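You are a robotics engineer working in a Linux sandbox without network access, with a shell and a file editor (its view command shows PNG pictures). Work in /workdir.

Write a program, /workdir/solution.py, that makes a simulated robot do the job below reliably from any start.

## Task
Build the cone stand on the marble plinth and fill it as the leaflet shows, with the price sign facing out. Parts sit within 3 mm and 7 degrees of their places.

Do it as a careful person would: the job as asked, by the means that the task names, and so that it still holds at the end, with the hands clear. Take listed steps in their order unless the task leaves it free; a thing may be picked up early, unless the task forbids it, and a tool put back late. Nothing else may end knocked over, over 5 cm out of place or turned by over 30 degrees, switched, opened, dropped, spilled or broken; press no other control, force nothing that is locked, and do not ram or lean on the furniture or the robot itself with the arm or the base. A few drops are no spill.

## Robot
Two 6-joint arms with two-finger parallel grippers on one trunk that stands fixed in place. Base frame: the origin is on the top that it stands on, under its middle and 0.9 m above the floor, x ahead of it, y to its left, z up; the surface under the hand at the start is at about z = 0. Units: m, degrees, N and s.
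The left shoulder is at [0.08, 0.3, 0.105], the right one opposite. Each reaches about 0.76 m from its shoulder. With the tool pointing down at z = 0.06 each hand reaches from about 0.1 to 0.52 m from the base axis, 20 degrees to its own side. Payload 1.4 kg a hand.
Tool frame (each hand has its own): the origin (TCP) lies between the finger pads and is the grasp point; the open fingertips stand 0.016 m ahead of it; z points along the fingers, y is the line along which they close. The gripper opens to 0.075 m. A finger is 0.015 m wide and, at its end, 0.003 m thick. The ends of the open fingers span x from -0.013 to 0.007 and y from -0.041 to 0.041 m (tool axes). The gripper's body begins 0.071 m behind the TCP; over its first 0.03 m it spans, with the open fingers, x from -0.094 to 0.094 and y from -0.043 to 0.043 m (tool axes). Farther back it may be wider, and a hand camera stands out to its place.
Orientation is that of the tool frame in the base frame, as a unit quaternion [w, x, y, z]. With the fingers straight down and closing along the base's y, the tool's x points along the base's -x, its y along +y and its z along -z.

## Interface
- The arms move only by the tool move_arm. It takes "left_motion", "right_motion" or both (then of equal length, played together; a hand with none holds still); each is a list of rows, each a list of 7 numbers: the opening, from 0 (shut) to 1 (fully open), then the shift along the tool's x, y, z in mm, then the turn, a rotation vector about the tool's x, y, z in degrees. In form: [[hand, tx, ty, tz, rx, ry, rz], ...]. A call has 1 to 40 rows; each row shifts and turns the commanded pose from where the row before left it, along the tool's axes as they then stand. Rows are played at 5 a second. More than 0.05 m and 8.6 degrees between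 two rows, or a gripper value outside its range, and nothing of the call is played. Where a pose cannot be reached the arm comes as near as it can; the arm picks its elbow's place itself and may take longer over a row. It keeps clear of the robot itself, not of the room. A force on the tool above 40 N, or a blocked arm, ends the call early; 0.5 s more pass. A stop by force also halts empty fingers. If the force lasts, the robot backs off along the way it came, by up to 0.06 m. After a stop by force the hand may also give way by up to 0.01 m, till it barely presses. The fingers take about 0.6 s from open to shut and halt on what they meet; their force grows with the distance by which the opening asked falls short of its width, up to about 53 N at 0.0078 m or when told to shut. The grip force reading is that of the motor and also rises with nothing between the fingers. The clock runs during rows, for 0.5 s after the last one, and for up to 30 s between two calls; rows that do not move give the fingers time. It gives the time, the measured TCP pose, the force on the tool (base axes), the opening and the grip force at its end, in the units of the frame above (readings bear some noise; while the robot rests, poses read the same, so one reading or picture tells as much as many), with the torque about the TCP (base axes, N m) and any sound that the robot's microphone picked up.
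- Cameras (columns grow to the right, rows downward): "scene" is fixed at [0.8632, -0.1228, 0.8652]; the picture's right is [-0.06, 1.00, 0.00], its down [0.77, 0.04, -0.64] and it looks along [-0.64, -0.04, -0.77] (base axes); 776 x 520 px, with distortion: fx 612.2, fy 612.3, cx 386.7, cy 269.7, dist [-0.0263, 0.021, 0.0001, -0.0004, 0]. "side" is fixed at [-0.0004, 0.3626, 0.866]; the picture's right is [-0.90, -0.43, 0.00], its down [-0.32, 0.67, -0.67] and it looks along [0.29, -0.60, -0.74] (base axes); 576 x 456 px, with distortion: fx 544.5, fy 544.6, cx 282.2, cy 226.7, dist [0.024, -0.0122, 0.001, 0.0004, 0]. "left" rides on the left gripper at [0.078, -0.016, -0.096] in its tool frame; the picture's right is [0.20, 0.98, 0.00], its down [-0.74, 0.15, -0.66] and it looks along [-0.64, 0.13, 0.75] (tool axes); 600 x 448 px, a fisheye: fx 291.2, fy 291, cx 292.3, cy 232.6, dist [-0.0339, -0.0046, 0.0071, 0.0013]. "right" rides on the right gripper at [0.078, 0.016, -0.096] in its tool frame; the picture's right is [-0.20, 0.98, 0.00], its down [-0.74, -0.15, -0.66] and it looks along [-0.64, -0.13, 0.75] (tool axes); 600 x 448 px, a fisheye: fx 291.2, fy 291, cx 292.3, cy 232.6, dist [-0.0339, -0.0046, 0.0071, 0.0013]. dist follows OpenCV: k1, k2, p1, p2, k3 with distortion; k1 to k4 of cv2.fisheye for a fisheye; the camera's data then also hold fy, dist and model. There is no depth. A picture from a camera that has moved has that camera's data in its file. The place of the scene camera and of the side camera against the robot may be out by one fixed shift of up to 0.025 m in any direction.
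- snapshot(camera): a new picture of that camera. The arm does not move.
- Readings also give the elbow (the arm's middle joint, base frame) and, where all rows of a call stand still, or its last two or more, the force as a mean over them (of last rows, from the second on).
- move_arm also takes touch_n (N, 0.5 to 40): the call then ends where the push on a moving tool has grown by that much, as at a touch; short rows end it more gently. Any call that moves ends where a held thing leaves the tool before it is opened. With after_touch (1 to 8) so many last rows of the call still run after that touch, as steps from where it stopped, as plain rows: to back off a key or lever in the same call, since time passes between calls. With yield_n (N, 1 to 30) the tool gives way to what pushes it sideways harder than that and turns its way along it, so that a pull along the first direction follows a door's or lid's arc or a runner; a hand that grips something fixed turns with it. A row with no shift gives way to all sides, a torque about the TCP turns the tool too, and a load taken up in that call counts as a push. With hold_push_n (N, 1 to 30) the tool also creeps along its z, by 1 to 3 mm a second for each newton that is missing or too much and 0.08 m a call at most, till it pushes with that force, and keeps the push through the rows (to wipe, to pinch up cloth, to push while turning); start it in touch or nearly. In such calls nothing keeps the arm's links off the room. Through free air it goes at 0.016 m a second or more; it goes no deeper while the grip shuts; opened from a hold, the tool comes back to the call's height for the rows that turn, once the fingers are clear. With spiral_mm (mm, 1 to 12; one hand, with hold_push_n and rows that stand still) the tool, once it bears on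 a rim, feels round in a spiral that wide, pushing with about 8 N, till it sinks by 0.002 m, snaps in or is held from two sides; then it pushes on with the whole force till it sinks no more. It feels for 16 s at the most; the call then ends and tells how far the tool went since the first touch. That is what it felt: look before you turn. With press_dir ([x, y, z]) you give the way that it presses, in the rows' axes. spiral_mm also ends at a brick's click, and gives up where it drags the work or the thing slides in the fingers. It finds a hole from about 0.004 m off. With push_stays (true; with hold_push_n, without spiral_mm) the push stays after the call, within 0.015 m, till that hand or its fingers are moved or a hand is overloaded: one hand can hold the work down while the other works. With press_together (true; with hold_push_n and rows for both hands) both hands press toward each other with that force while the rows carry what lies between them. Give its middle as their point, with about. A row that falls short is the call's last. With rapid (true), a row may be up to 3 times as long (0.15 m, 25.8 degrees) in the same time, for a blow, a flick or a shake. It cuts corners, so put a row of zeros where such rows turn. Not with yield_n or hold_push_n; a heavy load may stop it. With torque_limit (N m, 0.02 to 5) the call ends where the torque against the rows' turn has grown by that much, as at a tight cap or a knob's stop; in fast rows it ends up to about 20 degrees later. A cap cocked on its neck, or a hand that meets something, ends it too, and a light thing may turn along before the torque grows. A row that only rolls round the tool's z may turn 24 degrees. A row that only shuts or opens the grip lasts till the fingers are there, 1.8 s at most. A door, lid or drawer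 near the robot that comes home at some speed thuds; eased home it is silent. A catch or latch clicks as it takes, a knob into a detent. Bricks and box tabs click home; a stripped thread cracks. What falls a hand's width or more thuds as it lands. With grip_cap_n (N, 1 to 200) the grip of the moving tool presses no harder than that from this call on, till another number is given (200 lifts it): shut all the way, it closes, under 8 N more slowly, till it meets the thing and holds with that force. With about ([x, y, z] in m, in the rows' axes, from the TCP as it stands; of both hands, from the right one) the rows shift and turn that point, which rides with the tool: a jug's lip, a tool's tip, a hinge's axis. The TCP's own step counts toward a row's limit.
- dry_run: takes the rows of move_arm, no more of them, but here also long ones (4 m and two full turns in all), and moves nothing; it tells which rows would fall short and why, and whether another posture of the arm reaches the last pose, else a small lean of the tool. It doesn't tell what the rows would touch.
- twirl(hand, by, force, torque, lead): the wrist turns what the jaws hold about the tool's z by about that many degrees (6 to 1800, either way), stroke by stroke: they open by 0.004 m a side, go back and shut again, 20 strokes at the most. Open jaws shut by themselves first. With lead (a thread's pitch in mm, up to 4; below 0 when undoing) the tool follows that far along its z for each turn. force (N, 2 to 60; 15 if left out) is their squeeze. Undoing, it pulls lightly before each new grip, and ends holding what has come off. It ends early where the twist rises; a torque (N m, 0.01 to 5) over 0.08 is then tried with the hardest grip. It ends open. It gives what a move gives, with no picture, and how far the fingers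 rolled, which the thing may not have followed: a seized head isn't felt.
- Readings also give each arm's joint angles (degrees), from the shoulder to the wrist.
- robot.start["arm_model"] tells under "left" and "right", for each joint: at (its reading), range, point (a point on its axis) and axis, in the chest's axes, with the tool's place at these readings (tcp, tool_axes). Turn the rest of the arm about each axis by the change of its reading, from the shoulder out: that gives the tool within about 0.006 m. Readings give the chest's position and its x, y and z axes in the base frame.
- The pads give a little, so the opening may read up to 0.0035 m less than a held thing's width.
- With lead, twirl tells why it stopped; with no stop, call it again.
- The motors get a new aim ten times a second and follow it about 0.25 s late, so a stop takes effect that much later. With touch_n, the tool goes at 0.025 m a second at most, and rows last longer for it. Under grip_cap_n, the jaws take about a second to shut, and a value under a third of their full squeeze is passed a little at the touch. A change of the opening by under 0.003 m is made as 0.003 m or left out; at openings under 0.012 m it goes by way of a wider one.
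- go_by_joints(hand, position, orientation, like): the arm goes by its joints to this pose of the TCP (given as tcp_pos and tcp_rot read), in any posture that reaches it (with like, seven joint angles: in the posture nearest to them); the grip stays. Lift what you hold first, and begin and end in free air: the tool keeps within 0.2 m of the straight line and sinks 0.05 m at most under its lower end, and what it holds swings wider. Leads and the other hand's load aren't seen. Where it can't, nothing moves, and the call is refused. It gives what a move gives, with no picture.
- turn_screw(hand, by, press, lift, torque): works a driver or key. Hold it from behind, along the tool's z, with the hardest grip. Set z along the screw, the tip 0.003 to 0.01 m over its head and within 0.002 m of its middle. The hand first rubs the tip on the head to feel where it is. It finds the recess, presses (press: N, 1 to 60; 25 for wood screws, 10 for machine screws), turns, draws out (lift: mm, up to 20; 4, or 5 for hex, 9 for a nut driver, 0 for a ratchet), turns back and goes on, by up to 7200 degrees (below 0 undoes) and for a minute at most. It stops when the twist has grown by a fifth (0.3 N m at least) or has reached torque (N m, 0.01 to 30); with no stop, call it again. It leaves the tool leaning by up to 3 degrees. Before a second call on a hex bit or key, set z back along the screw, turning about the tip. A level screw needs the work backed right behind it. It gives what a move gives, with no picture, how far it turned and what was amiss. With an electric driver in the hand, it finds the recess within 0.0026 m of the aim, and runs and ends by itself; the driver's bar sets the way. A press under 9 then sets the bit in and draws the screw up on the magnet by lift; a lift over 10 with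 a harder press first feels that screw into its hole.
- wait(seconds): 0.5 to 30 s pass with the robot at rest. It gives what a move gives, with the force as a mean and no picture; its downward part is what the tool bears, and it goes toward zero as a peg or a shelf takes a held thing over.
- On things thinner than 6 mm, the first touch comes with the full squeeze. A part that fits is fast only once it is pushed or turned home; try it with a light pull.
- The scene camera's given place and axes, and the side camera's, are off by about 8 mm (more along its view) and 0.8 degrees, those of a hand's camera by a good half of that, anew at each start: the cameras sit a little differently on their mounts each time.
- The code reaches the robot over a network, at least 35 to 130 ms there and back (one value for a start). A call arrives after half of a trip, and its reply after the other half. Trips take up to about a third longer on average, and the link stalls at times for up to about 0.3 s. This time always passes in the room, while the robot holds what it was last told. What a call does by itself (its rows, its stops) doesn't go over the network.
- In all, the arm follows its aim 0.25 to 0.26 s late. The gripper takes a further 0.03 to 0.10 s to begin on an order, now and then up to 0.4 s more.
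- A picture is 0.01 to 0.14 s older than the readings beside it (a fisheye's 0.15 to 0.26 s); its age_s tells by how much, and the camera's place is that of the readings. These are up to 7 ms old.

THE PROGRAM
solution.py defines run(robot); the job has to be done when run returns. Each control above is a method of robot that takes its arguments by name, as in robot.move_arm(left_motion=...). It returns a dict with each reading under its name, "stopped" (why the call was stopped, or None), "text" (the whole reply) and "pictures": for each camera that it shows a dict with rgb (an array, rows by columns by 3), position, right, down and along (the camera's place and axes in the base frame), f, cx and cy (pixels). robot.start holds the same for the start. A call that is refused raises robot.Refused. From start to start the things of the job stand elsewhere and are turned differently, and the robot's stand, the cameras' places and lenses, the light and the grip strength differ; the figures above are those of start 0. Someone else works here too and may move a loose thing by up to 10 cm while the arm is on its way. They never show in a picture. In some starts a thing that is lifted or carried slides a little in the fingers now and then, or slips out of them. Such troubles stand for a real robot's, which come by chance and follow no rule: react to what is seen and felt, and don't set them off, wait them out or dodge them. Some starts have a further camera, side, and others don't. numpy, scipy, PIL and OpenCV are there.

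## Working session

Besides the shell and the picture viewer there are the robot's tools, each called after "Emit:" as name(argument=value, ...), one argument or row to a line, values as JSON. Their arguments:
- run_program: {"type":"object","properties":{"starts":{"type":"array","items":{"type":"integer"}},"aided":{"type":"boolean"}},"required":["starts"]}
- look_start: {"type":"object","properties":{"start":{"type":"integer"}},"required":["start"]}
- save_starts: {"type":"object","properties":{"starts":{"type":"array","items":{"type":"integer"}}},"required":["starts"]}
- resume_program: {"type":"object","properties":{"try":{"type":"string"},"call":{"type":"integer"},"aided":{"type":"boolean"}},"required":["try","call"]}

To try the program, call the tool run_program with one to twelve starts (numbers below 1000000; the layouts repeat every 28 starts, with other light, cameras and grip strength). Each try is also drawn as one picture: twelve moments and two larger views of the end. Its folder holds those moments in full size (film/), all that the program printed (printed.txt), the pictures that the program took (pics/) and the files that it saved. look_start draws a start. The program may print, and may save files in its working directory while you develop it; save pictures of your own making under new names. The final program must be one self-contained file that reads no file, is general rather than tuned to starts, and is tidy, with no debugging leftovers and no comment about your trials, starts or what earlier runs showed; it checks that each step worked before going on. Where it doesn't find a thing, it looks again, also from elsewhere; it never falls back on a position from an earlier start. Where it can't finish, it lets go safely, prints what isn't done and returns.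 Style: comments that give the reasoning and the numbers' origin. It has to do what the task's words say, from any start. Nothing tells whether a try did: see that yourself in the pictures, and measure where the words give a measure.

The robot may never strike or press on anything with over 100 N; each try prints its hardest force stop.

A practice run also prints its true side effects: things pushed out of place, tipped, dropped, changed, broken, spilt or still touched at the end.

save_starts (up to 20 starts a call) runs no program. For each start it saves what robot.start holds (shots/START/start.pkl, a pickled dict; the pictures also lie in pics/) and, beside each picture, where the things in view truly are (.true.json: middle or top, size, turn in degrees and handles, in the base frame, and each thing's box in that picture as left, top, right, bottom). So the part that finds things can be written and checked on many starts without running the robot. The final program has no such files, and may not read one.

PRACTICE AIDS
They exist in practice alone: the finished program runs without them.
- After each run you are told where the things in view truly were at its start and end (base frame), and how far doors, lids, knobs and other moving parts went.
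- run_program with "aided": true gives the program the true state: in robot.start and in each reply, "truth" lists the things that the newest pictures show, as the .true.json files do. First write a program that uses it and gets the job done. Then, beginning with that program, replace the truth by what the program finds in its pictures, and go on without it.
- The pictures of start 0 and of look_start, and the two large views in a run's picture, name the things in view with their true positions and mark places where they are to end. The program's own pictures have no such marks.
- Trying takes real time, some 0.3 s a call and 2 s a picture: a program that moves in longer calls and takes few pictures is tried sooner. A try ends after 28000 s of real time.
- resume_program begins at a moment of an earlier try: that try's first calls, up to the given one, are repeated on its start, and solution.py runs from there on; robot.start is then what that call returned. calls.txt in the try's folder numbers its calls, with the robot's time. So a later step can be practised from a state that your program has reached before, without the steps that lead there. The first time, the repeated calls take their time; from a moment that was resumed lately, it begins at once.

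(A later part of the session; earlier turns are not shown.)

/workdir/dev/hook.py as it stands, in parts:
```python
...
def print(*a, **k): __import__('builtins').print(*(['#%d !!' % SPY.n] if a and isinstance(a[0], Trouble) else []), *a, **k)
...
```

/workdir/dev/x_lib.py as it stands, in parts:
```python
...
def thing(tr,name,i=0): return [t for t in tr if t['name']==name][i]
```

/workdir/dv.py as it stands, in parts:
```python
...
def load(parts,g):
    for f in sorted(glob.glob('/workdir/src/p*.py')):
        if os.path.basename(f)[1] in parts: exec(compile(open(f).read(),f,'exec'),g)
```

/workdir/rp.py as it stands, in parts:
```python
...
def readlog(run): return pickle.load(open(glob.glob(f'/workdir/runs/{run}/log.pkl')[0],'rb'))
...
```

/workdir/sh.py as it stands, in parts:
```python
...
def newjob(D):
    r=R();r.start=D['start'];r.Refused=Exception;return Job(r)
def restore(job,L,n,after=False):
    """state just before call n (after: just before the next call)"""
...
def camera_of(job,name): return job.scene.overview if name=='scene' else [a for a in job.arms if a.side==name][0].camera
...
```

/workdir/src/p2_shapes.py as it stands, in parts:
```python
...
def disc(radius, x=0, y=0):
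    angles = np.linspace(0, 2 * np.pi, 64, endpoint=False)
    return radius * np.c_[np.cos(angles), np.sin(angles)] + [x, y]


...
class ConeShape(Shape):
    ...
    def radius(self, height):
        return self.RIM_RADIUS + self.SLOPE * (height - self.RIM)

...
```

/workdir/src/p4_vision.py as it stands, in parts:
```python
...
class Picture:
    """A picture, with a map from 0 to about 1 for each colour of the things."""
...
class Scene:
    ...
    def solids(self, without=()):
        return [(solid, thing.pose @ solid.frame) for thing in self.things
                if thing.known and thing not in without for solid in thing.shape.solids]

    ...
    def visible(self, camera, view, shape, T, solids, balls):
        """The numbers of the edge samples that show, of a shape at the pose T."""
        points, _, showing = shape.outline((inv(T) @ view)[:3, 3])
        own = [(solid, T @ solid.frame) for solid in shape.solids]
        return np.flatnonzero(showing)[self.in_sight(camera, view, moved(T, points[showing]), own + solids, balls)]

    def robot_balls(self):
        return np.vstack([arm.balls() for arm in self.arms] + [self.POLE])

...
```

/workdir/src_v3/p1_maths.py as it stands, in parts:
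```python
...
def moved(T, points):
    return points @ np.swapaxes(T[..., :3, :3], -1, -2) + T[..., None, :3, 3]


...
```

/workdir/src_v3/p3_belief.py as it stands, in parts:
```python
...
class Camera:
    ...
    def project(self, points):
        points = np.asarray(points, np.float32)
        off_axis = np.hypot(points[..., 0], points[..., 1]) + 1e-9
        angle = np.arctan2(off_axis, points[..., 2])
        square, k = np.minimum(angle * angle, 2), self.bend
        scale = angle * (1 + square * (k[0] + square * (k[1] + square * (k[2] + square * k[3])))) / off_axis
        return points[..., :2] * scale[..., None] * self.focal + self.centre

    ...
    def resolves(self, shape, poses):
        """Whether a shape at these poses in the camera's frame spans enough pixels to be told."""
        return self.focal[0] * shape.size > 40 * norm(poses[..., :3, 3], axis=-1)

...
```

```bash
cd /workdir && cat rp.py cm.py mont.py t12.py t14.py; ls runs/012_start200; sed -n 1,400p runs/012_start200/printed.txt | cut -c1-220 | sed -n 130,260p
```

```text
"""offline replay of a log"""
from dv import *
load('1234567',globals())
from mont import mont
from tr import truth
np.set_printoptions(precision=1,suppress=True,linewidth=190)
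def overlay(job,arm,rgb,sc=1.0,things=None):
    S=job.scene;cam=arm.camera
    im=cv2.resize(np.ascontiguousarray(rgb[...,::-1]),None,fx=sc,fy=sc,interpolation=cv2.INTER_CUBIC)
    for t in things or S.things:
        if not t.known: continue
        pick=S.visible(cam,cam.pose,t.shape,t.pose,S.solids([t]),S.robot_balls())
        if not len(pick): continue
        T=inv(cam.pose)@t.pose;P=t.shape.outline(inv(T)[:3,3],pick)[0]
        for u in cam.project(moved(T,P)): cv2.circle(im,tuple(((u+.5)*sc).astype(int).tolist()),1,(255,255,0),-1)
    return im
def readlog(run): return pickle.load(open(glob.glob(f'/workdir/runs/{run}/log.pkl')[0],'rb'))
def pics(run):
    return [(e['n'],e['kw']['camera'],e['r']['pictures'][e['kw']['camera']]['rgb']) for e in readlog(run)['log'] if e['call']=='snapshot']
from rp import *
PAL=np.array([(0,0,0),(0,0,0),(40,100,160),(255,120,255),(0,0,255),(0,255,255),(0,255,0)],float)
def cmap(rgb):
    P=Picture(None,rgb);c=P.colours
    im=np.clip(c[...,:1]*np.ones(3)*70+c[...,2:]@PAL[2:],0,255)
    return im.astype(np.uint8)
if __name__=='__main__':
    ims=[]
    for s in (2,9,14,23):
        d=pickle.load(open(f'shots/{s}/start.pkl','rb'));rgb=d['pictures']['scene']['rgb'][140:]
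        ims+=[rgb[...,::-1].copy(),cmap(d['pictures']['scene']['rgb'])[140:]]
    mont(ims,'v/m.png',2,1)
    print({k:v for k,v in d['pictures']['scene'].items() if k!='rgb'})
import cv2,numpy as np,sys
def mont(files,out,cols,scale=1.0,labels=None):
    ims=[]
    for i,f in enumerate(files):
        im=cv2.imread(f) if isinstance(f,str) else f
        if im is None: im=np.zeros((100,100,3),np.uint8)
        im=cv2.resize(im,None,fx=scale,fy=scale,interpolation=cv2.INTER_AREA if scale<1 else cv2.INTER_CUBIC)
        if labels: cv2.putText(im,str(labels[i]),(5,20),0,0.7,(0,255,255),2)
        ims.append(im)
    h=max(i.shape[0] for i in ims);w=max(i.shape[1] for i in ims)
    rows=(len(ims)+cols-1)//cols
    M=np.zeros((rows*h,cols*w,3),np.uint8)
    for i,im in enumerate(ims):
        r,c=divmod(i,cols);M[r*h:r*h+im.shape[0],c*w:c*w+im.shape[1]]=im
    cv2.imwrite(out,M)
import sys
from rp import *
run,a,b=sys.argv[1],int(sys.argv[2]),int(sys.argv[3])
L=readlog(run)['log']
for e,f in zip(L[a-1:b],L[a:b+1]):
    r=e['r']
    if e['call']=='snapshot':
        print(e['n'],'snap',e['kw'],*['%s %s|'%(t['name'][:9],np.round(np.array(t['centre'])*1000).astype(int)) for t in r.get('truth',[]) if len(sys.argv)>4 and sys.argv[4] in t['name']]);continue
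    for s in ('left','right'):
        if s+'_motion' in e['kw']:
            rows=np.array(e['kw'][s+'_motion']);p=np.array(r[s+'_tcp_pos'])*1000
            print(e['n'],'%.1f'%r['clock'],s,len(rows),'g%.0f'%(rows[-1,0]*75),'sum',rows[:,1:].sum(0),'p',p,'cmd-read',f['cmd'][s][:3,3]-p,'F',r[s+'_force'],'q',np.degrees(f['q'][s]).round(),'gap',r[s+'_finger_gap'],r['stopped'],{k:v for k,v in e['kw'].items() if 'motion' not in k})
"""false positives: search logged pictures for things that are shown elsewhere / not there"""
from sh import *
D=readlog(sys.argv[1]);L=D['log'];job=newjob(D);S=job.scene;ims=[];res={}
snaps=[e for e in L[60:-1] if e['call']=='snapshot'][::int(sys.argv[2])]
t0=time.time()
for e in snaps:
    c=e['kw']['camera'];rgb=e['r']['pictures'][c]['rgb']
    for t in (job.uprights[0],job.sign,job.shelf,job.cones[0],job.cones[1]):
        restore(job,L,e['n'],True)
        if t.held: continue
        cam=camera_of(job,c);P=Picture(cam,rgb);true=t.pose;t.lose();t.seats=[]
        if S.detect(P,t):
            d=norm((t.pose-true)[:3,3]);res.setdefault(t.name,[]).append(int(d))
            if d>25 and len(ims)<9:
                im=overlay(job,type('A',(),dict(camera=cam)),rgb,.8,[t]);cv2.putText(im,'%d %s'%(e['n'],t.name),(5,20),0,.7,(0,255,255),2);ims.append(im)
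print(len(snaps),time.time()-t0,res)
if ims: mont(ims,'v/m.png',3)
calls.txt
film
film.png
log.pkl
pics
printed.txt
solution.py
#279 854s sits red cone True [-0.5  1.2  0.  -1.8  0.1  0. ]
#283 875s look l grco+82/82(1)
#283 875s plan green cone 2.1 right direct 1s
#283 875s PICK green cone right at [391.4 229.3  27.3] grasp [ 6.4  0.  50.4] y [-0. -1. -0.] z [-0.7  0.  -0.7] w 55.0 tool z [ 0.6  0.2 -0.7] lift 28
#290 912s look r grco+86/90(2)
#293 916s look r grco+87/90(3)
#298 922s look r grco+86/90(1)
#301 927s look r grco+82/86(0) local [31.6  0.2 39.4] | slid [ 0. -0. -0. -0. -0. -0.] sd [1.  0.7 1.1 0.4 0.4 2. ]
#301 927s   held gap 53.4 grip 12
#301 927s plan green cone 0.1 right direct 1s
#301 927s PLACE green cone goal [ 309.2 -253.2   73.2] release 1.5
   #302 TEXT ['stopped in row 9 (right hand): the held thing left the tool; the commanded pose is now the measured one']
#303 !! the green cone slipped out of the fingers
#307 956s look s pl+92/101(0) DET[grco [385.9 268.3  69.3] 56/60]
#309 966s look l grco+7/89(4)>7/91(6)>38/49(1866)
#309 966s plan green cone 0.2 right direct 1s
#309 966s PICK green cone right at [361.6 282.6  25.7] grasp [ 2.6  0.  35.5] y [-0. -1. -0.] z [-0.9  0.  -0.5] w 55.0 tool z [ 0.5  0.6 -0.6] lift 28
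#315 999s look r grco-13/86(5)>9/89(5)>25/93(1178)
#318 1005s look r grco-10/89(9)>12/88(96)>29/90(2012) DET[grco [449.7 299.3  11.3] 60/79]
#320 !! the green cone is no longer where it was
#326 1042s look l grco-13/92(24)>15/91(30)>32/86(1729) DET[grco [413.4 251.4   7.4] 59/75]
#329 1056s look l grco+1/57(1)>4/66(42)>55/68(8290) DET[boca [446.8 258.2  -0. ] 38/40]
#329 1056s plan green cone 7.3 right via 4s
#329 1056s PICK green cone right at [380.4 234.6   8.7] grasp [  8.7  -0.  -22.3] y [0. 1. 0.] z [-1.   0.   0.3] w 28.0 tool z [ 0.6  0.5 -0.6] lift 70
#335 1096s look r grco-3/36(9)>7/39(56)>3/32(24)
#337 1101s look r grco-7/39(6)>5/40(30)>30/67(8120)
#339 !! the green cone is no longer where it was
#343 1128s look s pl+90/100(0) cobo+23/140(6)>136/146(359) grco-11/65(3)>13/61(14) DET[grco [362.3 223.1  48. ] 60/60]
#345 1138s look l cobo?26/60(2)>28/59(7) grco-7/99(11)>13/101(32)>29/88(1801) boca?18/37(0)>18/36(0) DET[grco [373.6 234.6  16. ] 76/87]
#348 1153s look l grco+90/92(4)
#348 1153s plan green cone 3.7 left via 1s
#348 1153s PICK green cone left at [372.  235.1  17. ] grasp [ 2.9  0.  44.8] y [0. 1. 0.] z [-1.   0.  -0.3] w 56.0 tool z [ 0.1 -0.3 -1. ] lift 28
#351 1164s look l grco+79/84(1)
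#353 1166s look l grco+73/83(0)
#357 1170s look l grco+62/71(1)
#359 1172s look l grco+62/73(1)
#362 1176s look l grco+53/72(0) local [-42.5  -0.   15. ] | slid [ 0. -0. -0.  0.  0.  0.] sd [0.7 0.7 1.3 0.4 0.4 2. ]
#362 1176s   held gap 54.6 grip 9
#362 1176s plan green cone 3.2 left via 1s
#362 1176s PLACE green cone stopover [451.4  10.2  26.5] release 1.5
#365 1191s look l pl+39/39(0) | slid [-0.2 -0.   0.2  0.  -1.1  0. ] sd [0.8 0.6 1.3 0.3 0.3 2.1]
#368 1193s look l pl+40/40(0) | slid [ 0.2  0.1 -0.   0.  -1.3  0.1] sd [0.7 0.6 1.2 0.2 0.3 2.1]
#370 1195s look l pl+25/25(0) | slid [ 0.5  0.1 -0.3  0.  -1.3  0.2] sd [0.6 0.6 1.1 0.2 0.2 2.1]
#374 1200s look l pl+45/45(2) grco+74/84(0)
#376 1206s look l grco+88/89(1)
#376 1206s plan green cone 0.6 right direct 1s
#376 1206s PICK green cone right at [451.4  10.2  27. ] grasp [ 2.9  0.  44.8] y [-0. -1. -0.] z [-1.   0.  -0.3] w 55.0 tool z [ 0.2  0.2 -1. ] lift 28
#383 1242s look r pl+24/32(1) grco+79/86(1)
#385 1244s look r pl+17/23(1) grco+74/82(0)
#387 1246s look r grco+70/79(1)
#390 1250s look r pl+16/22(1) grco+73/76(1) local [42.6 -0.  12.9] | slid [ 0.  0.  0.  0. -0.  0.] sd [0.7 0.6 0.8 0.4 0.5 2. ]
#390 1250s   held gap 54.2 grip 10
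#390 1250s plan green cone 0.2 right direct 0s
#390 1250s PLACE green cone goal [ 309.4 -253.4   73.2] release 1.5
#394 1272s look r pl?0/0(-1) grco+71/76(1) | slid [ 0.1 -0.1 -0.1 -0.   0.6  0.1] sd [0.8 0.8 0.9 0.4 0.5 2.1] at [-1.4 -0.4 86.7 -0.3  0.6 -0.3]
#396 1273s look r pl?0/0(-1) grco+68/75(0) | slid [ 0.2 -0.1 -0.2 -0.   0.6  0.1] sd [0.7 0.8 0.8 0.3 0.4 2.1] at [-0.1 -0.4 88.8 -0.3 -0.1  0.3]
#399 1278s look r pl?0/2(-1) grco+63/69(0) | slid [ 0.2 -0.1 -0.3 -0.   0.6  0.1] sd [0.4 0.4 0.4 0.2 0.3 2.1] at [ 0.1  0.3 25.3  0.1  0.4 -0.1]
#403 1284s look r pl+37/47(1) grco+74/77(0)
#406 1296s look r pl+56/63(1) grco+51/68(0)
#406 1296s sits green cone True [-0.7  0.7 -0.3 -0.8 -0.1 -0. ]
#409 1306s look r prsi+95/115(2)
#409 1306s plan price sign 7.5 right direct 0s
#409 1306s PICK price sign right at [ 420.1 -597.9   37. ] grasp [-9.   0.  36.6] y [0. 1. 0.] z [ 0.5  0.  -0.9] w 6.0 tool z [ 0.1 -0.5 -0.9] lift 28
#413 1321s look r prsi+59/71(1)
#416 1324s look r prsi+58/67(2)
#419 1327s look r prsi+50/65(0)
#422 1332s look r prsi+45/52(1) local [10.1 -0.2 35.3] | slid [-0.  0.  0.  0.  0. -0.] sd [1.  0.9 0.9 0.4 1.2 0.4]
#422 1332s   held gap 4.8 grip 53
#422 1332s plan price sign 7.8 right direct 0s
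#422 1332s PLACE price sign goal [ 226.5 -227.4   34.4] release 7
#426 1358s look r pl+23/27(1) prsi+32/53(8) | slid [-0.3 -0.5 -0.2 -0.9  1.3  0.3] sd [1.  0.3 1.1 0.4 1.8 0.4] at [ 1.8 -1.1 27.3 -1.3 -1.4 -0.1]
#426 1358s WATCH
#429 1372s look l pl+92/94(1) prsi?13/15(1) | slid [-0.3 -0.5 -0.2 -0.9  1.3  0.3] sd [1.  0.3 1.1 0.4 1.8 0.4] at [ 1.5 -0.7 27.5 -1.2 -1.3 -0.1]
#431 1374s look r pl+23/29(0) prsi+29/52(7)>39/51(64) | slid [-3.4  0.2  2.2 -2.8  7.2 -2.2] sd [1.7 0.3 2.6 0.4 3.2 0.4] at [-0.1 -0.1 30.2 -0.7 -6.2 -3. ]
#432 1374s look l pl+92/94(0) prsi?0/9(-1) | slid [-3.4  0.2  2.2 -2.8  7.2 -2.2] sd [1.7 0.3 2.6 0.4 3.2 0.4] at [-0.1 -0.1 30.2 -0.7 -6.2 -3. ]
#434 1376s look r pl+20/27(1) prsi+41/51(7) | slid [-3.4  0.5  2.6 -3.   7.5 -2.7] sd [1.6 0.3 2.5 0.3 2.6 0.3] at [-0.2 -0.4 31.2  0.3 -0.  -0.7]
#435 1376s look l pl+91/94(0) prsi-6/20(16)>8/19(25)>9/19(24)>0/5(-1) | slid [-3.4  0.5  2.6 -3.   7.5 -2.7] sd [1.6 0.3 2.5 0.4 2.6 0.3] at [-0.2 -0.4 31.2  0.3 -0.  -0.7]
#438 1380s look r pl+16/23(0) prsi+44/50(3) | slid [-3.4  0.6  2.9 -3.1  7.8 -3. ] sd [1.6 0.3 2.4 0.3 2.3 0.3] at [ 0.1  0.  17.2 -0.1 -0.1 -0.1]
#439 1380s look l pl+89/93(0) prsi+20/23(3) | slid [-1.5  0.9 -1.7 -2.7  4.6 -3.1] sd [0.6 0.2 0.6 0.3 1.1 0.3] at [ 1.8 -0.2 13.8  0.1  3.1 -0. ]
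#444 1385s look r pl+18/24(0) prsi+48/52(2) | slid [-1.4  0.9 -1.7 -2.8  4.6 -3.2] sd [0.6 0.2 0.6 0.2 1.1 0.3] at [ 0.9 -0.  16.9  0.  -0.3 -0.3]
#445 1385s look l pl+90/92(1) prsi+17/22(2) | slid [-1.1  0.9 -1.5 -2.8  3.9 -3.2] sd [0.5 0.2 0.5 0.2 0.9 0.3] at [ 0.5 -0.  17.2 -0.   0.5 -0.3]
#448 1388s look r pl+22/31(0) prsi+46/51(1) | slid [-1.   1.  -1.4 -2.8  4.1 -3.3] sd [0.8 0.2 0.8 0.3 1.6 0.3] at [-0.3 -1.7 10.9 -0.3 -0.1 -0.1]
#449 1388s look l pl+92/92(0) prsi+20/20(3) | slid [-0.2  0.9 -2.  -2.8  2.5 -3.3] sd [0.6 0.2 0.6 0.3 1.1 0.3] at [-0.4 -1.7 10.6 -0.3  1.4 -0. ]
#452 1392s look r pl+25/30(0) prsi+45/52(1) | slid [-0.4  1.  -2.  -2.8  2.7 -3.4] sd [0.6 0.2 0.6 0.3 1.  0.2] at [ 0.1  0.1 29.9  0.   0.2 -0.1]
#453 1392s look l pl+93/94(0) prsi?12/14(0) | slid [-0.4  1.  -2.  -2.8  2.8 -3.4] sd [0.6 0.2 0.6 0.3 1.  0.3] at [ 0.1  0.1 29.9  0.   0.2 -0.1]
#459 1398s look r pl+22/26(0) prsi+47/52(1) | slid [-0.4  1.  -2.  -2.8  2.8 -3.5] sd [0.6 0.2 0.6 0.2 1.  0.2] at [ 0.4  0.1 17.5 -0.  -0.1 -0.1]
#460 1398s look l pl+91/93(0) prsi+20/22(1) | slid [-0.3  1.  -1.8 -2.8  2.6 -3.4] sd [0.5 0.2 0.5 0.2 0.8 0.2] at [ 0.3  0.1 17.7 -0.1  0.  -0.1]
#463 1402s look r pl+20/26(0) prsi+40/43(1) | slid [-0.4  1.1 -1.7 -2.8  3.  -3.6] sd [0.7 0.2 0.8 0.3 1.6 0.3] at [-0.2  1.5 11.8  0.5 -0.2 -0.2]
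#464 1402s look l pl+88/90(0) prsi+19/20(1) | slid [ 0.2  1.  -2.1 -2.8  1.9 -3.5] sd [0.5 0.2 0.5 0.3 1.  0.3] at [-0.3  1.5 11.6  0.5  0.8 -0.1]
#467 1406s look r pl+23/30(0) prsi+45/52(1) | slid [-0.1  1.1 -2.1 -2.8  2.1 -3.6] sd [0.6 0.2 0.6 0.3 1.  0.2] at [-0.1 -0.2 28.8  0.2  0.2 -0.4]
#468 1406s look l pl+93/94(2) prsi?11/14(0) | slid [-0.1  1.1 -2.1 -2.8  2.1 -3.6] sd [0.6 0.2 0.6 0.3 1.  0.2] at [-0.2 -0.2 28.8  0.2  0.2 -0.4]
#471 1409s look r pl+20/27(0) prsi+48/52(0) | slid [-0.1  1.1 -2.1 -2.8  2.2 -3.6] sd [0.6 0.2 0.6 0.2 1.  0.2] at [-0.  -0.6 16.8 -0.1 -0.2  0.1]
#472 1409s look l pl+93/93(1) prsi+18/21(1) | slid [-0.1  1.1 -1.9 -2.8  2.2 -3.6] sd [0.5 0.2 0.4 0.2 0.8 0.2] at [-0.1 -0.6 17.  -0.1 -0.2  0.1]
   #474 TEXT ['the right tool went since the first touch: [-0.0006, 0.0004, -0.0011]']
#476 1429s look r pl+38/44(1) prsi+39/48(1) | slid [-0.2  1.2 -1.8 -2.9  2.4 -3.7] sd [0.7 0.2 0.8 0.3 1.6 0.3] at [ 0.6  1.4 11.8  4.1 -6.5 -0.2]
#477 1429s look l pl+85/88(0) prsi+21/22(2) | slid [ 0.2  1.1 -1.6 -2.9  1.5 -3.6] sd [0.5 0.2 0.5 0.3 1.  0.3] at [ 0.2  1.4 12.1  4.  -5.6 -0.2]
#481 1435s look r pl+24/30(0) prsi+44/52(0) | slid [ 0.   1.2 -1.6 -2.9  1.7 -3.7] sd [0.6 0.2 0.5 0.2 0.9 0.2] at [-1.1 -0.4 29.  -0.2  0.2 -0.3]
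#482 1435s look l pl+92/95(0) prsi?7/13(0) | slid [ 0.   1.2 -1.6 -2.9  1.7 -3.7] sd [0.6 0.2 0.6 0.3 1.  0.2] at [-1.2 -0.4 29.1 -0.2  0.2 -0.3]
#486 1439s look r pl+20/28(0) prsi+50/52(0) | slid [ 0.   1.2 -1.6 -2.9  1.8 -3.7] sd [0.6 0.2 0.5 0.2 0.9 0.2] at [-0.  -0.8 16.4 -0.2 -0.1  0.2]
#487 1439s look l pl+91/94(0) prsi+19/21(1) | slid [ 0.1  1.2 -1.5 -2.9  1.6 -3.7] sd [0.5 0.2 0.4 0.2 0.8 0.2] at [-0.1 -0.8 16.5 -0.2  0.1  0.2]
   #489 TEXT ['the right tool went since the first touch: [-0.0006, 0.0009, -0.0011]']
#491 1459s look r pl+39/44(2) prsi+42/51(0) yeco?17/40(1)>20/41(1) | slid [ 0.   1.2 -1.4 -2.8  1.8 -3.7] sd [0.7 0.2 0.8 0.3 1.5 0.3] at [-0.8  1.5 12.5  5.8 -9.7  0.1]
#492 1459s look l pl+84/88(1) prsi+20/24(3) | slid [ 0.7  1.2 -1.6 -2.8  0.5 -3.7] sd [0.5 0.2 0.5 0.3 1.  0.3] at [-1.1  1.5 12.4  5.7 -8.3  0.2]
#497 1466s look r pl+26/32(0) prsi+45/52(1) | slid [ 0.5  1.2 -1.6 -2.8  0.7 -3.7] sd [0.6 0.2 0.5 0.2 0.9 0.2] at [ 0.8 -0.2 29.5 -0.3 -0.3 -0.1]
#498 1466s look l pl+91/95(1) prsi?11/14(0) | slid [ 0.5  1.2 -1.5 -2.8  0.7 -3.7] sd [0.6 0.2 0.5 0.3 1.  0.2] at [ 0.7 -0.2 29.5 -0.3 -0.3 -0.1]
#504 1473s look r pl+22/30(0) prsi+48/52(0) | slid [ 0.5  1.3 -1.5 -2.8  0.7 -3.8] sd [0.6 0.2 0.5 0.2 0.9 0.2] at [-0.5 -0.1 15.6 -0.1  0.2  0.3]
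#505 1473s look l pl+90/93(0) prsi+18/22(1) | slid [ 0.5  1.3 -1.5 -2.8  0.7 -3.8] sd [0.5 0.2 0.4 0.2 0.8 0.2] at [-0.5 -0.1 15.7 -0.1  0.2  0.3]
   #507 TEXT ['the right tool went since the first touch: [-0.0005, 0.0006, -0.001]']
#509 1494s look r pl+39/52(7) prsi+41/51(0) yeco?24/46(1)>27/46(2) | slid [ 0.6  1.3 -1.5 -2.8  0.9 -3.8] sd [0.7 0.2 0.7 0.3 1.5 0.3] at [ -3.    1.9  12.8   8.  -11.8   0.1]
#510 1494s look l pl+86/88(2) prsi+19/25(2) | slid [ 1.2  1.2 -1.5 -2.8 -0.1 -3.7] sd [0.5 0.2 0.5 0.3 0.9 0.3] at [ -3.3   1.8  12.8   8.  -10.7   0.1]
#512 !! the price sign does not go into its place
#512 1498s plan price sign 12.4 right direct 1s
#512 1498s PLACE price sign goal [ 226.5 -227.7   34.4] release 7
   #515 TEXT ['right hand out of reach, approached as far as the arm can: row 2 (row 2: joint 6 at its end (1 is at the shoulder); short by 0.013 m and 0.0 degrees)']
#516 !! the right arm stopped on its way: out of reach
#516 1517s plan price sign 10.3 right via 2s
#516 1517s PLACE price sign stopover [325.6 116.7  72.2] release 0
#521 1552s look r cobo+129/131(2) prsi?17/52(5)>28/45(25)>16/30(43)>0/0(-1) | slid [ 1.2  1.2 -1.5 -2.8 -0.1 -3.7] sd [1.6 0.6 1.6 0.6 3.2 0.5]
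#521 1552s WATCH
#524 1563s look l pl+75/76(1) prsi+73/82(5) | slid [ 1.9  1.1 -1.  -2.9 -2.8 -3.2] sd [0.5 0.6 0.5 0.4 0.5 0.5]
#527 1565s look r cobo+121/127(2) prsi+40/52(7) | slid [ 1.9  1.  -1.1 -3.5 -2.9 -3.1] sd [0.7 0.5 0.6 0.3 0.5 0.3]
#528 1565s look l pl+79/81(1) cobo+127/149(1) prsi+76/82(3) | slid [ 1.8  1.  -1.2 -3.4 -2.8 -2.9] sd [0.5 0.5 0.4 0.3 0.4 0.3]
#530 1567s look r cobo+118/125(1) prsi+40/52(4) | slid [ 1.9  1.  -1.2 -3.7 -2.9 -3. ] sd [0.7 0.5 0.6 0.3 0.4 0.3]
#531 1567s look l pl+69/69(1) cobo+122/143(1) prsi+72/83(4) | slid [ 1.6  1.  -1.3 -3.6 -2.5 -2.9] sd [0.5 0.4 0.4 0.3 0.4 0.3]
#534 1572s look r cobo+106/119(0) prsi+28/40(4) | slid [ 2.   0.7 -1.4 -4.  -3.  -3. ] sd [0.9 0.6 0.8 0.3 1.5 0.3]
#535 1572s look l pl+56/56(1) cobo+123/146(1) prsi+53/66(3) | slid [ 2.   0.7 -1.5 -4.  -3.4 -2.9] sd [0.5 0.5 0.4 0.3 0.5 0.3]
#540 1586s look r prsi-18/72(6)>17/62(36)>12/88(57)
#545 1616s look l pl+20/20(0) prsi+69/69(4)
#545 1616s plan price sign 7.3 left direct 0s
#545 1616s PICK price sign left at [324.7 118.3  72.1] grasp [-9.   0.  36.6] y [0. 1. 0.] z [ 0.5  0.  -0.9] w 6.0 tool z [ 0.5  0.2 -0.9] lift 28
#549 1630s look l prsi+93/116(6)
```

```bash
cd /workdir && export OMP_NUM_THREADS=1 OPENBLAS_NUM_THREADS=1 && cat dv.py && python sh.py 012_start200 307 309 315 318 326 329 337 343 345
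```

```text
"""dev helpers"""
import pickle,sys,time,glob,os
def load(parts,g):
    for f in sorted(glob.glob('/workdir/src/p*.py')):
        if os.path.basename(f)[1] in parts: exec(compile(open(f).read(),f,'exec'),g)
```

View /workdir/v/m.png

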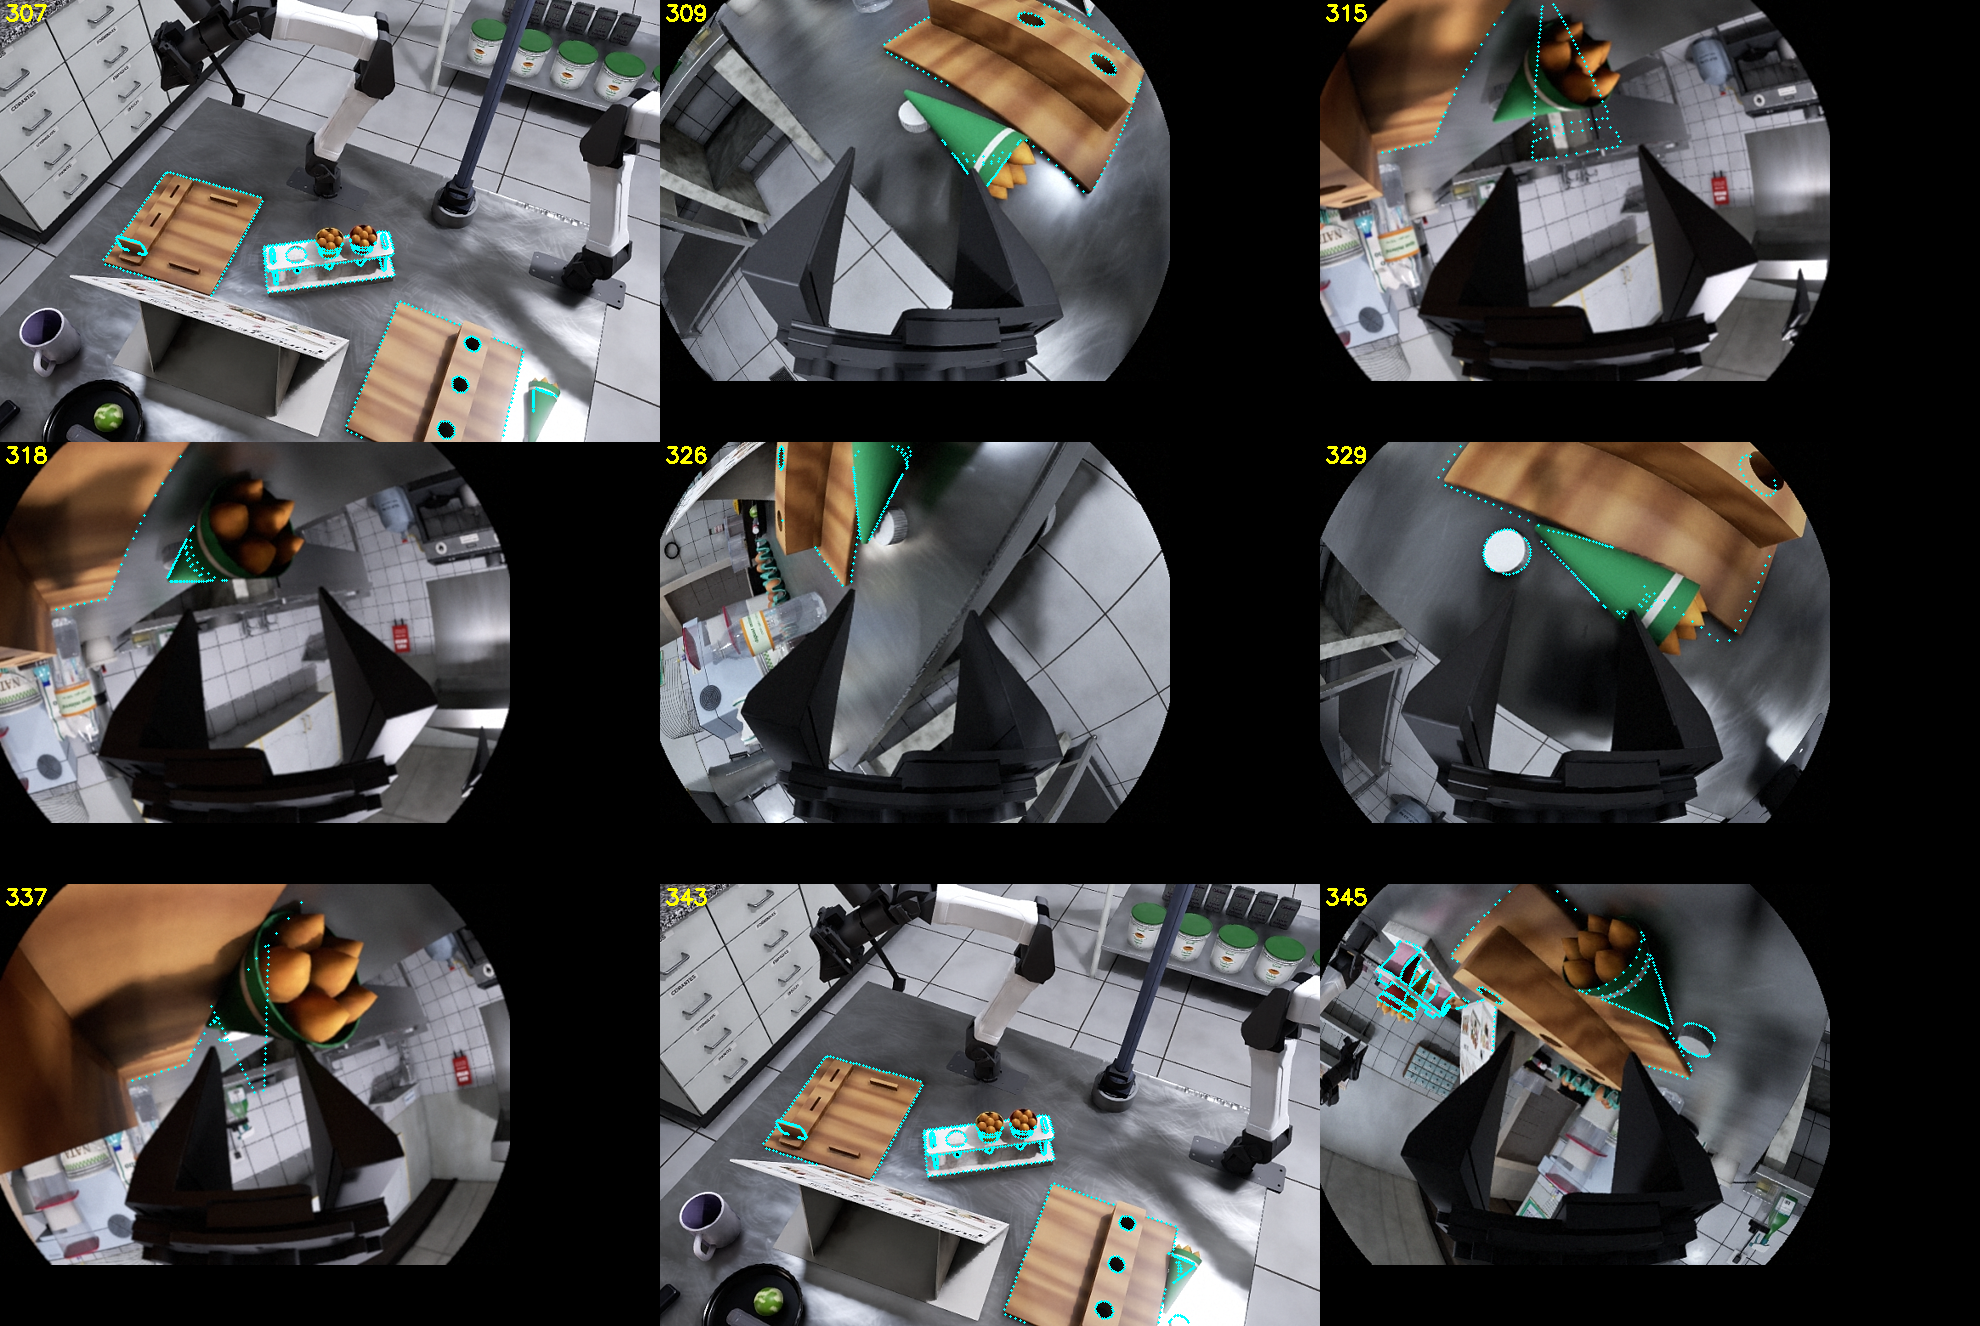

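```bash
cd /workdir && export OMP_NUM_THREADS=1 OPENBLAS_NUM_THREADS=1 && cat tr.py; cat t5.py; ls shots | tr '\n' ' '; python - <<'E'
import json,glob,numpy as np
for s in range(28):
    f=glob.glob(f'shots/{s}/pics/*scene*.true.json') or glob.glob(f'shots/{s}/*scene*.true.json')
    if not f: continue
    d=json.load(open(f[0]))
    T=d if isinstance(d,list) else d.get('things',d)
    if s==0: print(T[:3])
    print(s,[ (t['name'][:12],np.round(np.array(t.get('centre',t.get('middle',t.get('top'))))*1000).astype(int).tolist()) for t in T if 'cone' in t['name'] or 'cap' in t['name']])
E
```

```text
import json,glob,sys,pickle,numpy as np
def truth(s):
    out={}
    for f in sorted(glob.glob(f'shots/{s}/pics/*.true.json')):
        seen={}
        for t in json.load(open(f))['things']:
            n=t['name']; seen[n]=seen.get(n,0)+1
            out.setdefault(n+('' if seen[n]==1 else str(seen[n])),t)
    return out
if __name__=='__main__':
  for s in range(40):
    T=truth(s); d=pickle.load(open(f'shots/{s}/start.pkl','rb'))
    f=lambda n:'%s(%4d,%4d,%2d|%4d,%2d)'%(n[:3],*(np.array(T[n]['centre'])*1000),T[n]['yaw'],T[n]['tilt']) if n in T else n[:3]+'?'
    g=lambda n:'%s(%4d,%4d|%4d)'%(n[-11:-8] if 'board' in n else n[:3],*(np.array(T[n]['centre'][:2])*1000),T[n]['yaw']) if n in T else n[:3]+'?'
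    print('%2d'%s,*[g(n) for n in ['marble plinth','wooden parts board','wooden cone board','leaflet']],*[f(n) for n in ['red snack cone','yellow snack cone','green snack cone']], 'side' in d['pictures'])
from rp import *
import sys

import rp; rp.standard_grasps=lambda *a:None
NAMES={'plinth':'marble plinth','parts board':'wooden parts board','cone board':'wooden cone board','leaflet':'leaflet','red cone':'red snack cone','yellow cone':'yellow snack cone','green cone':'green snack cone','bottle cap':'water bottle cap'}
class R: pass
def errs(job,T):
    txt=''
    for t in job.scene.things:
        if t.name in NAMES:
            tt=T.get(NAMES[t.name])
            if not t.known: txt+=' %-14s'%(t.name[:3]+' --');continue
            if not tt: txt+=' %-14s'%(t.name[:3]+' ??');continue
            d=norm(t.pose[:2,3]-np.array(tt['centre'][:2])*1000)
            if 'cone' in t.name and 'board' not in t.name:
                a=np.degrees(np.arccos(t.pose[2,2]))-tt["tilt"]
            else: a=(np.degrees(np.arctan2(t.pose[1,0],t.pose[0,0]))-tt['yaw']+180)%360-180 if 'cap' not in t.name else 0
            txt+=' %-14s'%('%s %.0f/%.0f%s'%(t.name[:3],d,a,'!!' if d>35 or abs(a)>12 else ''))
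    return txt
if __name__=='__main__':
  for s in map(int,sys.argv[1:]):
    r=R();r.start=pickle.load(open(f'shots/{s}/start.pkl','rb'));job=Job(r);S=job.scene;t0=time.time()
    rgb=r.start['pictures']['scene']['rgb'];S.study(Picture(S.overview,rgb))
    print('%2d'%s,errs(job,truth(s)),'%.0fs'%(time.time()-t0),flush=True)
    cv2.imwrite(f'v/sc{s}.png',overlay(job,type('A',(),dict(camera=S.overview)),rgb))
0 1 10 11 12 13 14 15 16 17 18 19 2 20 21 22 23 24 25 26 27 28 29 3 30 31 32 33 34 35 36 37 38 39 4 5 6 7 8 9 [{'name': 'marble plinth', 'centre': [0.265, -0.119, 0.011], 'size': [0.27, 0.116, 0.022], 'yaw': -13.0, 'tilt': 0, 'foot_top_z': [0.0, 0.022], 'box': [348, 259, 457, 407]}, {'name': 'pink upright', 'centre': [0.203, -0.527, 0.054], 'size': [0.056, 0.006, 0.088], 'yaw': -2.0, 'tilt': 0, 'foot_top_z': [0.011, 0.098], 'box': [162, 248, 184, 294]}, {'name': 'pink upright', 'centre': [0.293, -0.531, 0.054], 'size': [0.056, 0.006, 0.088], 'yaw': -2.0, 'tilt': 0, 'foot_top_z': [0.011, 0.098], 'box': [143, 289, 167, 337]}]
0 [('red snack co', [357, 244, 27]), ('yellow snack', [322, 45, 27]), ('green snack ', [478, 83, 27]), ('water bottle', [382, 312, 7]), ('wooden cone ', [447, 159, 30])]
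1 [('red snack co', [436, 51, 27]), ('yellow snack', [360, 276, 27]), ('green snack ', [293, 49, 27]), ('water bottle', [382, 312, 7]), ('wooden cone ', [386, 154, 30])]
2 [('red snack co', [567, 350, 67]), ('yellow snack', [355, 488, 27]), ('green snack ', [374, 267, 27]), ('wooden cone ', [401, 360, 30]), ('water bottle', [374, 517, 7])]
3 [('red snack co', [474, 98, 27]), ('yellow snack', [560, 205, 67]), ('green snack ', [407, 235, 27]), ('water bottle', [382, 312, 7]), ('wooden cone ', [403, 155, 30])]
4 [('red snack co', [510, -17, 27]), ('yellow snack', [402, 60, 27]), ('green snack ', [396, 231, 27]), ('water bottle', [382, 263, 7]), ('wooden cone ', [420, 101, 30])]
5 [('red snack co', [279, 99, 27]), ('yellow snack', [353, 229, 27]), ('green snack ', [471, 52, 27]), ('water bottle', [382, 312, 7]), ('wooden cone ', [393, 140, 30])]
6 [('red snack co', [354, 48, 27]), ('yellow snack', [468, 297, 23]), ('green snack ', [421, 274, 27]), ('water bottle', [382, 312, 7]), ('wooden cone ', [412, 142, 30])]
7 [('red snack co', [422, 475, 27]), ('yellow snack', [475, 252, 27]), ('green snack ', [389, 277, 27]), ('wooden cone ', [411, 348, 30]), ('water bottle', [382, 512, 7])]
8 [('red snack co', [361, 276, 27]), ('yellow snack', [568, 371, 67]), ('green snack ', [571, 306, 23]), ('wooden cone ', [403, 355, 30]), ('water bottle', [382, 512, 7])]
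9 [('red snack co', [294, 69, 27]), ('yellow snack', [490, 32, 27]), ('green snack ', [410, 255, 27]), ('water bottle', [382, 312, 7]), ('wooden cone ', [384, 148, 30])]
10 [('red snack co', [549, 199, 67]), ('yellow snack', [357, 95, 27]), ('green snack ', [423, 6, 24]), ('water bottle', [382, 312, 7]), ('wooden cone ', [403, 155, 30])]
11 [('red snack co', [260, 104, 27]), ('yellow snack', [455, 59, 27]), ('green snack ', [388, 249, 27]), ('water bottle', [382, 312, 7]), ('wooden cone ', [396, 150, 30])]
12 [('red snack co', [560, 349, 27]), ('yellow snack', [369, 162, 27]), ('green snack ', [464, 174, 27]), ('wooden cone ', [445, 244, 30]), ('water bottle', [382, 412, 7])]
13 [('red snack co', [543, 82, 27]), ('yellow snack', [344, 285, 27]), ('green snack ', [400, 95, 27]), ('water bottle', [382, 312, 7]), ('wooden cone ', [403, 155, 30])]
14 [('red snack co', [508, 235, 27]), ('yellow snack', [286, 229, 27]), ('green snack ', [362, 81, 27]), ('water bottle', [382, 312, 7]), ('wooden cone ', [409, 137, 30])]
15 [('red snack co', [270, 18, 67]), ('yellow snack', [458, 89, 27]), ('green snack ', [299, 92, 27]), ('water bottle', [382, 312, 7]), ('wooden cone ', [403, 155, 30])]
16 [('red snack co', [592, 249, 22]), ('yellow snack', [435, 278, 27]), ('green snack ', [336, 256, 27]), ('wooden cone ', [404, 350, 30]), ('water bottle', [382, 512, 7])]
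17 [('red snack co', [338, 51, 27]), ('yellow snack', [428, 255, 27]), ('green snack ', [559, 222, 67]), ('water bottle', [382, 312, 7]), ('wooden cone ', [403, 155, 30])]
18 [('red snack co', [423, 286, 27]), ('yellow snack', [502, 269, 27]), ('green snack ', [517, 112, 27]), ('water bottle', [382, 312, 7]), ('wooden cone ', [438, 159, 30])]
19 [('red snack co', [397, -33, 24]), ('yellow snack', [420, 88, 27]), ('green snack ', [233, 286, 17]), ('water bottle', [382, 262, 7]), ('wooden cone ', [403, 105, 30])]
20 [('red snack co', [434, -16, 23]), ('yellow snack', [277, -12, 27]), ('green snack ', [581, 146, 17]), ('water bottle', [382, 312, 7]), ('wooden cone ', [370, 133, 30])]
21 [('red snack co', [549, 376, 26]), ('yellow snack', [304, 389, 27]), ('green snack ', [546, 518, 27]), ('wooden cone ', [403, 455, 30]), ('water bottle', [382, 612, 7])]
22 [('red snack co', [486, 389, 26]), ('yellow snack', [396, 364, 27]), ('green snack ', [464, 193, 27]), ('wooden cone ', [441, 253, 30]), ('water bottle', [382, 412, 7])]
23 [('red snack co', [480, 250, 27]), ('yellow snack', [560, 367, 17]), ('green snack ', [361, 279, 27]), ('wooden cone ', [403, 355, 30]), ('water bottle', [382, 512, 7])]
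24 [('red snack co', [348, 340, 17]), ('yellow snack', [307, 104, 27]), ('green snack ', [555, 169, 67]), ('water bottle', [394, 337, 7]), ('wooden cone ', [391, 153, 30])]
25 [('red snack co', [568, 118, 67]), ('yellow snack', [438, 125, 27]), ('green snack ', [287, 76, 27]), ('water bottle', [382, 312, 7]), ('wooden cone ', [403, 155, 30])]
26 [('red snack co', [519, 335, 27]), ('yellow snack', [532, 475, 27]), ('green snack ', [316, 486, 27]), ('water bottle', [389, 537, 7]), ('wooden cone ', [414, 381, 30])]
27 [('red snack co', [526, 85, 27]), ('yellow snack', [374, 92, 27]), ('green snack ', [272, 145, 77]), ('water bottle', [382, 312, 7]), ('wooden cone ', [403, 155, 30])]
```

```bash
cd /workdir && export OMP_NUM_THREADS=1 OPENBLAS_NUM_THREADS=1 && cat > t21.py <<'E'
"""coverage of the colour patch by tracked cones (right fits), and by the wrong fits"""
from sh import *
def coverage(picture, thing, pose_cam):
    shape=thing.shape
    ring=np.c_[disc(1)[::4],np.zeros(16)]
    pts=np.vstack([ring*shape.radius(h)+h*Z for h in (shape.TIP,-20,20,shape.RIM)]+[ring*19+shape.TOP*Z])
    pix=picture.camera.project(moved(pose_cam,pts))
    hull=np.zeros(picture.rgb.shape[:2],np.uint8)
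    cv2.fillConvexPoly(hull,cv2.convexHull(np.rint(pix).astype(np.int32)),1)
    mask=cv2.erode((picture.colours[...,shape.colour]>0.6).astype(np.uint8),np.ones((3,3),np.uint8))
    n,lab=cv2.connectedComponents(mask)
    inside=np.bincount(lab[hull>0],minlength=n)[1:];whole=np.bincount(lab.ravel())[1:]
    if not inside.sum(): return 0
    return inside.sum()/whole[inside>0.1*inside.max()].sum()
if __name__=='__main__':
  for run in sys.argv[1:]:
    D=readlog(run);L=D['log'];job=newjob(D);S=job.scene;out={}
    for e in L[:-1]:
        if e['call']!='snapshot' or e['n']<25: continue
        restore(job,L,e['n'],True);c=e['kw']['camera'];cam=camera_of(job,c);P=None
        for t in job.cones:
            if not t.known: continue
            T=inv(cam.pose)@t.pose
            if not cam.resolves(t.shape,T): continue
            pick=S.visible(cam,cam.pose,t.shape,t.pose,S.solids([t]),S.robot_balls())
            if len(pick)<35: continue
            P=P or Picture(cam,e['r']['pictures'][c]['rgb'])
            out.setdefault(t.name,[]).append((round(float(coverage(P,t,T)),2),e['n']))
    for k,v in out.items(): print(run,k,len(v),'median',np.median([a for a,b in v]),sorted(v)[:12])
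E
python t21.py 012_start200 012_start214 012_start204 012_start198
```

```text
012_start200 red cone 77 median 1.0 [(0.99, 25), (0.99, 234), (0.99, 399), (1.0, 28), (1.0, 30), (1.0, 33), (1.0, 38), (1.0, 180), (1.0, 189), (1.0, 198), (1.0, 231), (1.0, 244)]
012_start200 yellow cone 80 median 1.0 [(0.98, 127), (0.99, 40), (0.99, 99), (0.99, 187), (0.99, 192), (0.99, 195), (1.0, 25), (1.0, 28), (1.0, 30), (1.0, 33), (1.0, 96), (1.0, 117)]
012_start200 green cone 73 median 1.0 [(0.36, 315), (0.71, 337), (0.74, 335), (0.85, 309), (0.92, 329), (0.95, 318), (0.95, 357), (0.98, 326), (0.98, 362), (0.99, 359), (1.0, 30), (1.0, 33)]
012_start214 red cone 61 median 1.0 [(0.99, 489), (0.99, 493), (0.99, 518), (0.99, 531), (1.0, 33), (1.0, 63), (1.0, 66), (1.0, 69), (1.0, 145), (1.0, 148), (1.0, 151), (1.0, 195)]
012_start214 yellow cone 80 median 1.0 [(0.95, 506), (0.95, 512), (0.97, 451), (0.97, 497), (0.97, 530), (0.98, 454), (0.98, 470), (0.98, 488), (0.98, 517), (0.98, 526), (0.99, 276), (0.99, 279)]
012_start214 green cone 53 median 1.0 [(0.0, 45), (0.0, 175), (0.0, 176), (0.0, 185), (0.8, 33), (0.91, 35), (0.96, 497), (0.96, 517), (0.97, 501), (0.98, 476), (0.99, 261), (0.99, 506)]
012_start204 red cone 48 median 1.005 [(0.99, 28), (0.99, 40), (1.0, 26), (1.0, 31), (1.0, 38), (1.0, 121), (1.0, 161), (1.0, 169), (1.0, 193), (1.0, 197), (1.0, 202), (1.0, 261)]
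012_start204 yellow cone 50 median 1.0 [(1.0, 31), (1.0, 35), (1.0, 38), (1.0, 40), (1.0, 43), (1.0, 68), (1.0, 70), (1.0, 75), (1.0, 77), (1.0, 80), (1.0, 83), (1.0, 109)]
012_start204 green cone 72 median 1.0 [(0.98, 208), (1.0, 38), (1.0, 43), (1.0, 75), (1.0, 77), (1.0, 80), (1.0, 83), (1.0, 172), (1.0, 176), (1.0, 178), (1.0, 182), (1.0, 185)]
012_start198 red cone 54 median 1.0 [(1.0, 30), (1.0, 32), (1.0, 43), (1.0, 46), (1.0, 56), (1.0, 59), (1.0, 65), (1.0, 132), (1.0, 135), (1.0, 138), (1.0, 228), (1.0, 232)]
012_start198 yellow cone 39 median 1.0 [(1.0, 30), (1.0, 43), (1.0, 195), (1.0, 198), (1.0, 201), (1.0, 204), (1.0, 208), (1.0, 210), (1.0, 213), (1.0, 217), (1.0, 267), (1.0, 269)]
012_start198 green cone 62 median 1.0 [(0.99, 252), (1.0, 30), (1.0, 40), (1.0, 43), (1.0, 46), (1.0, 49), (1.0, 56), (1.0, 104), (1.0, 151), (1.0, 192), (1.0, 222), (1.0, 255)]
```

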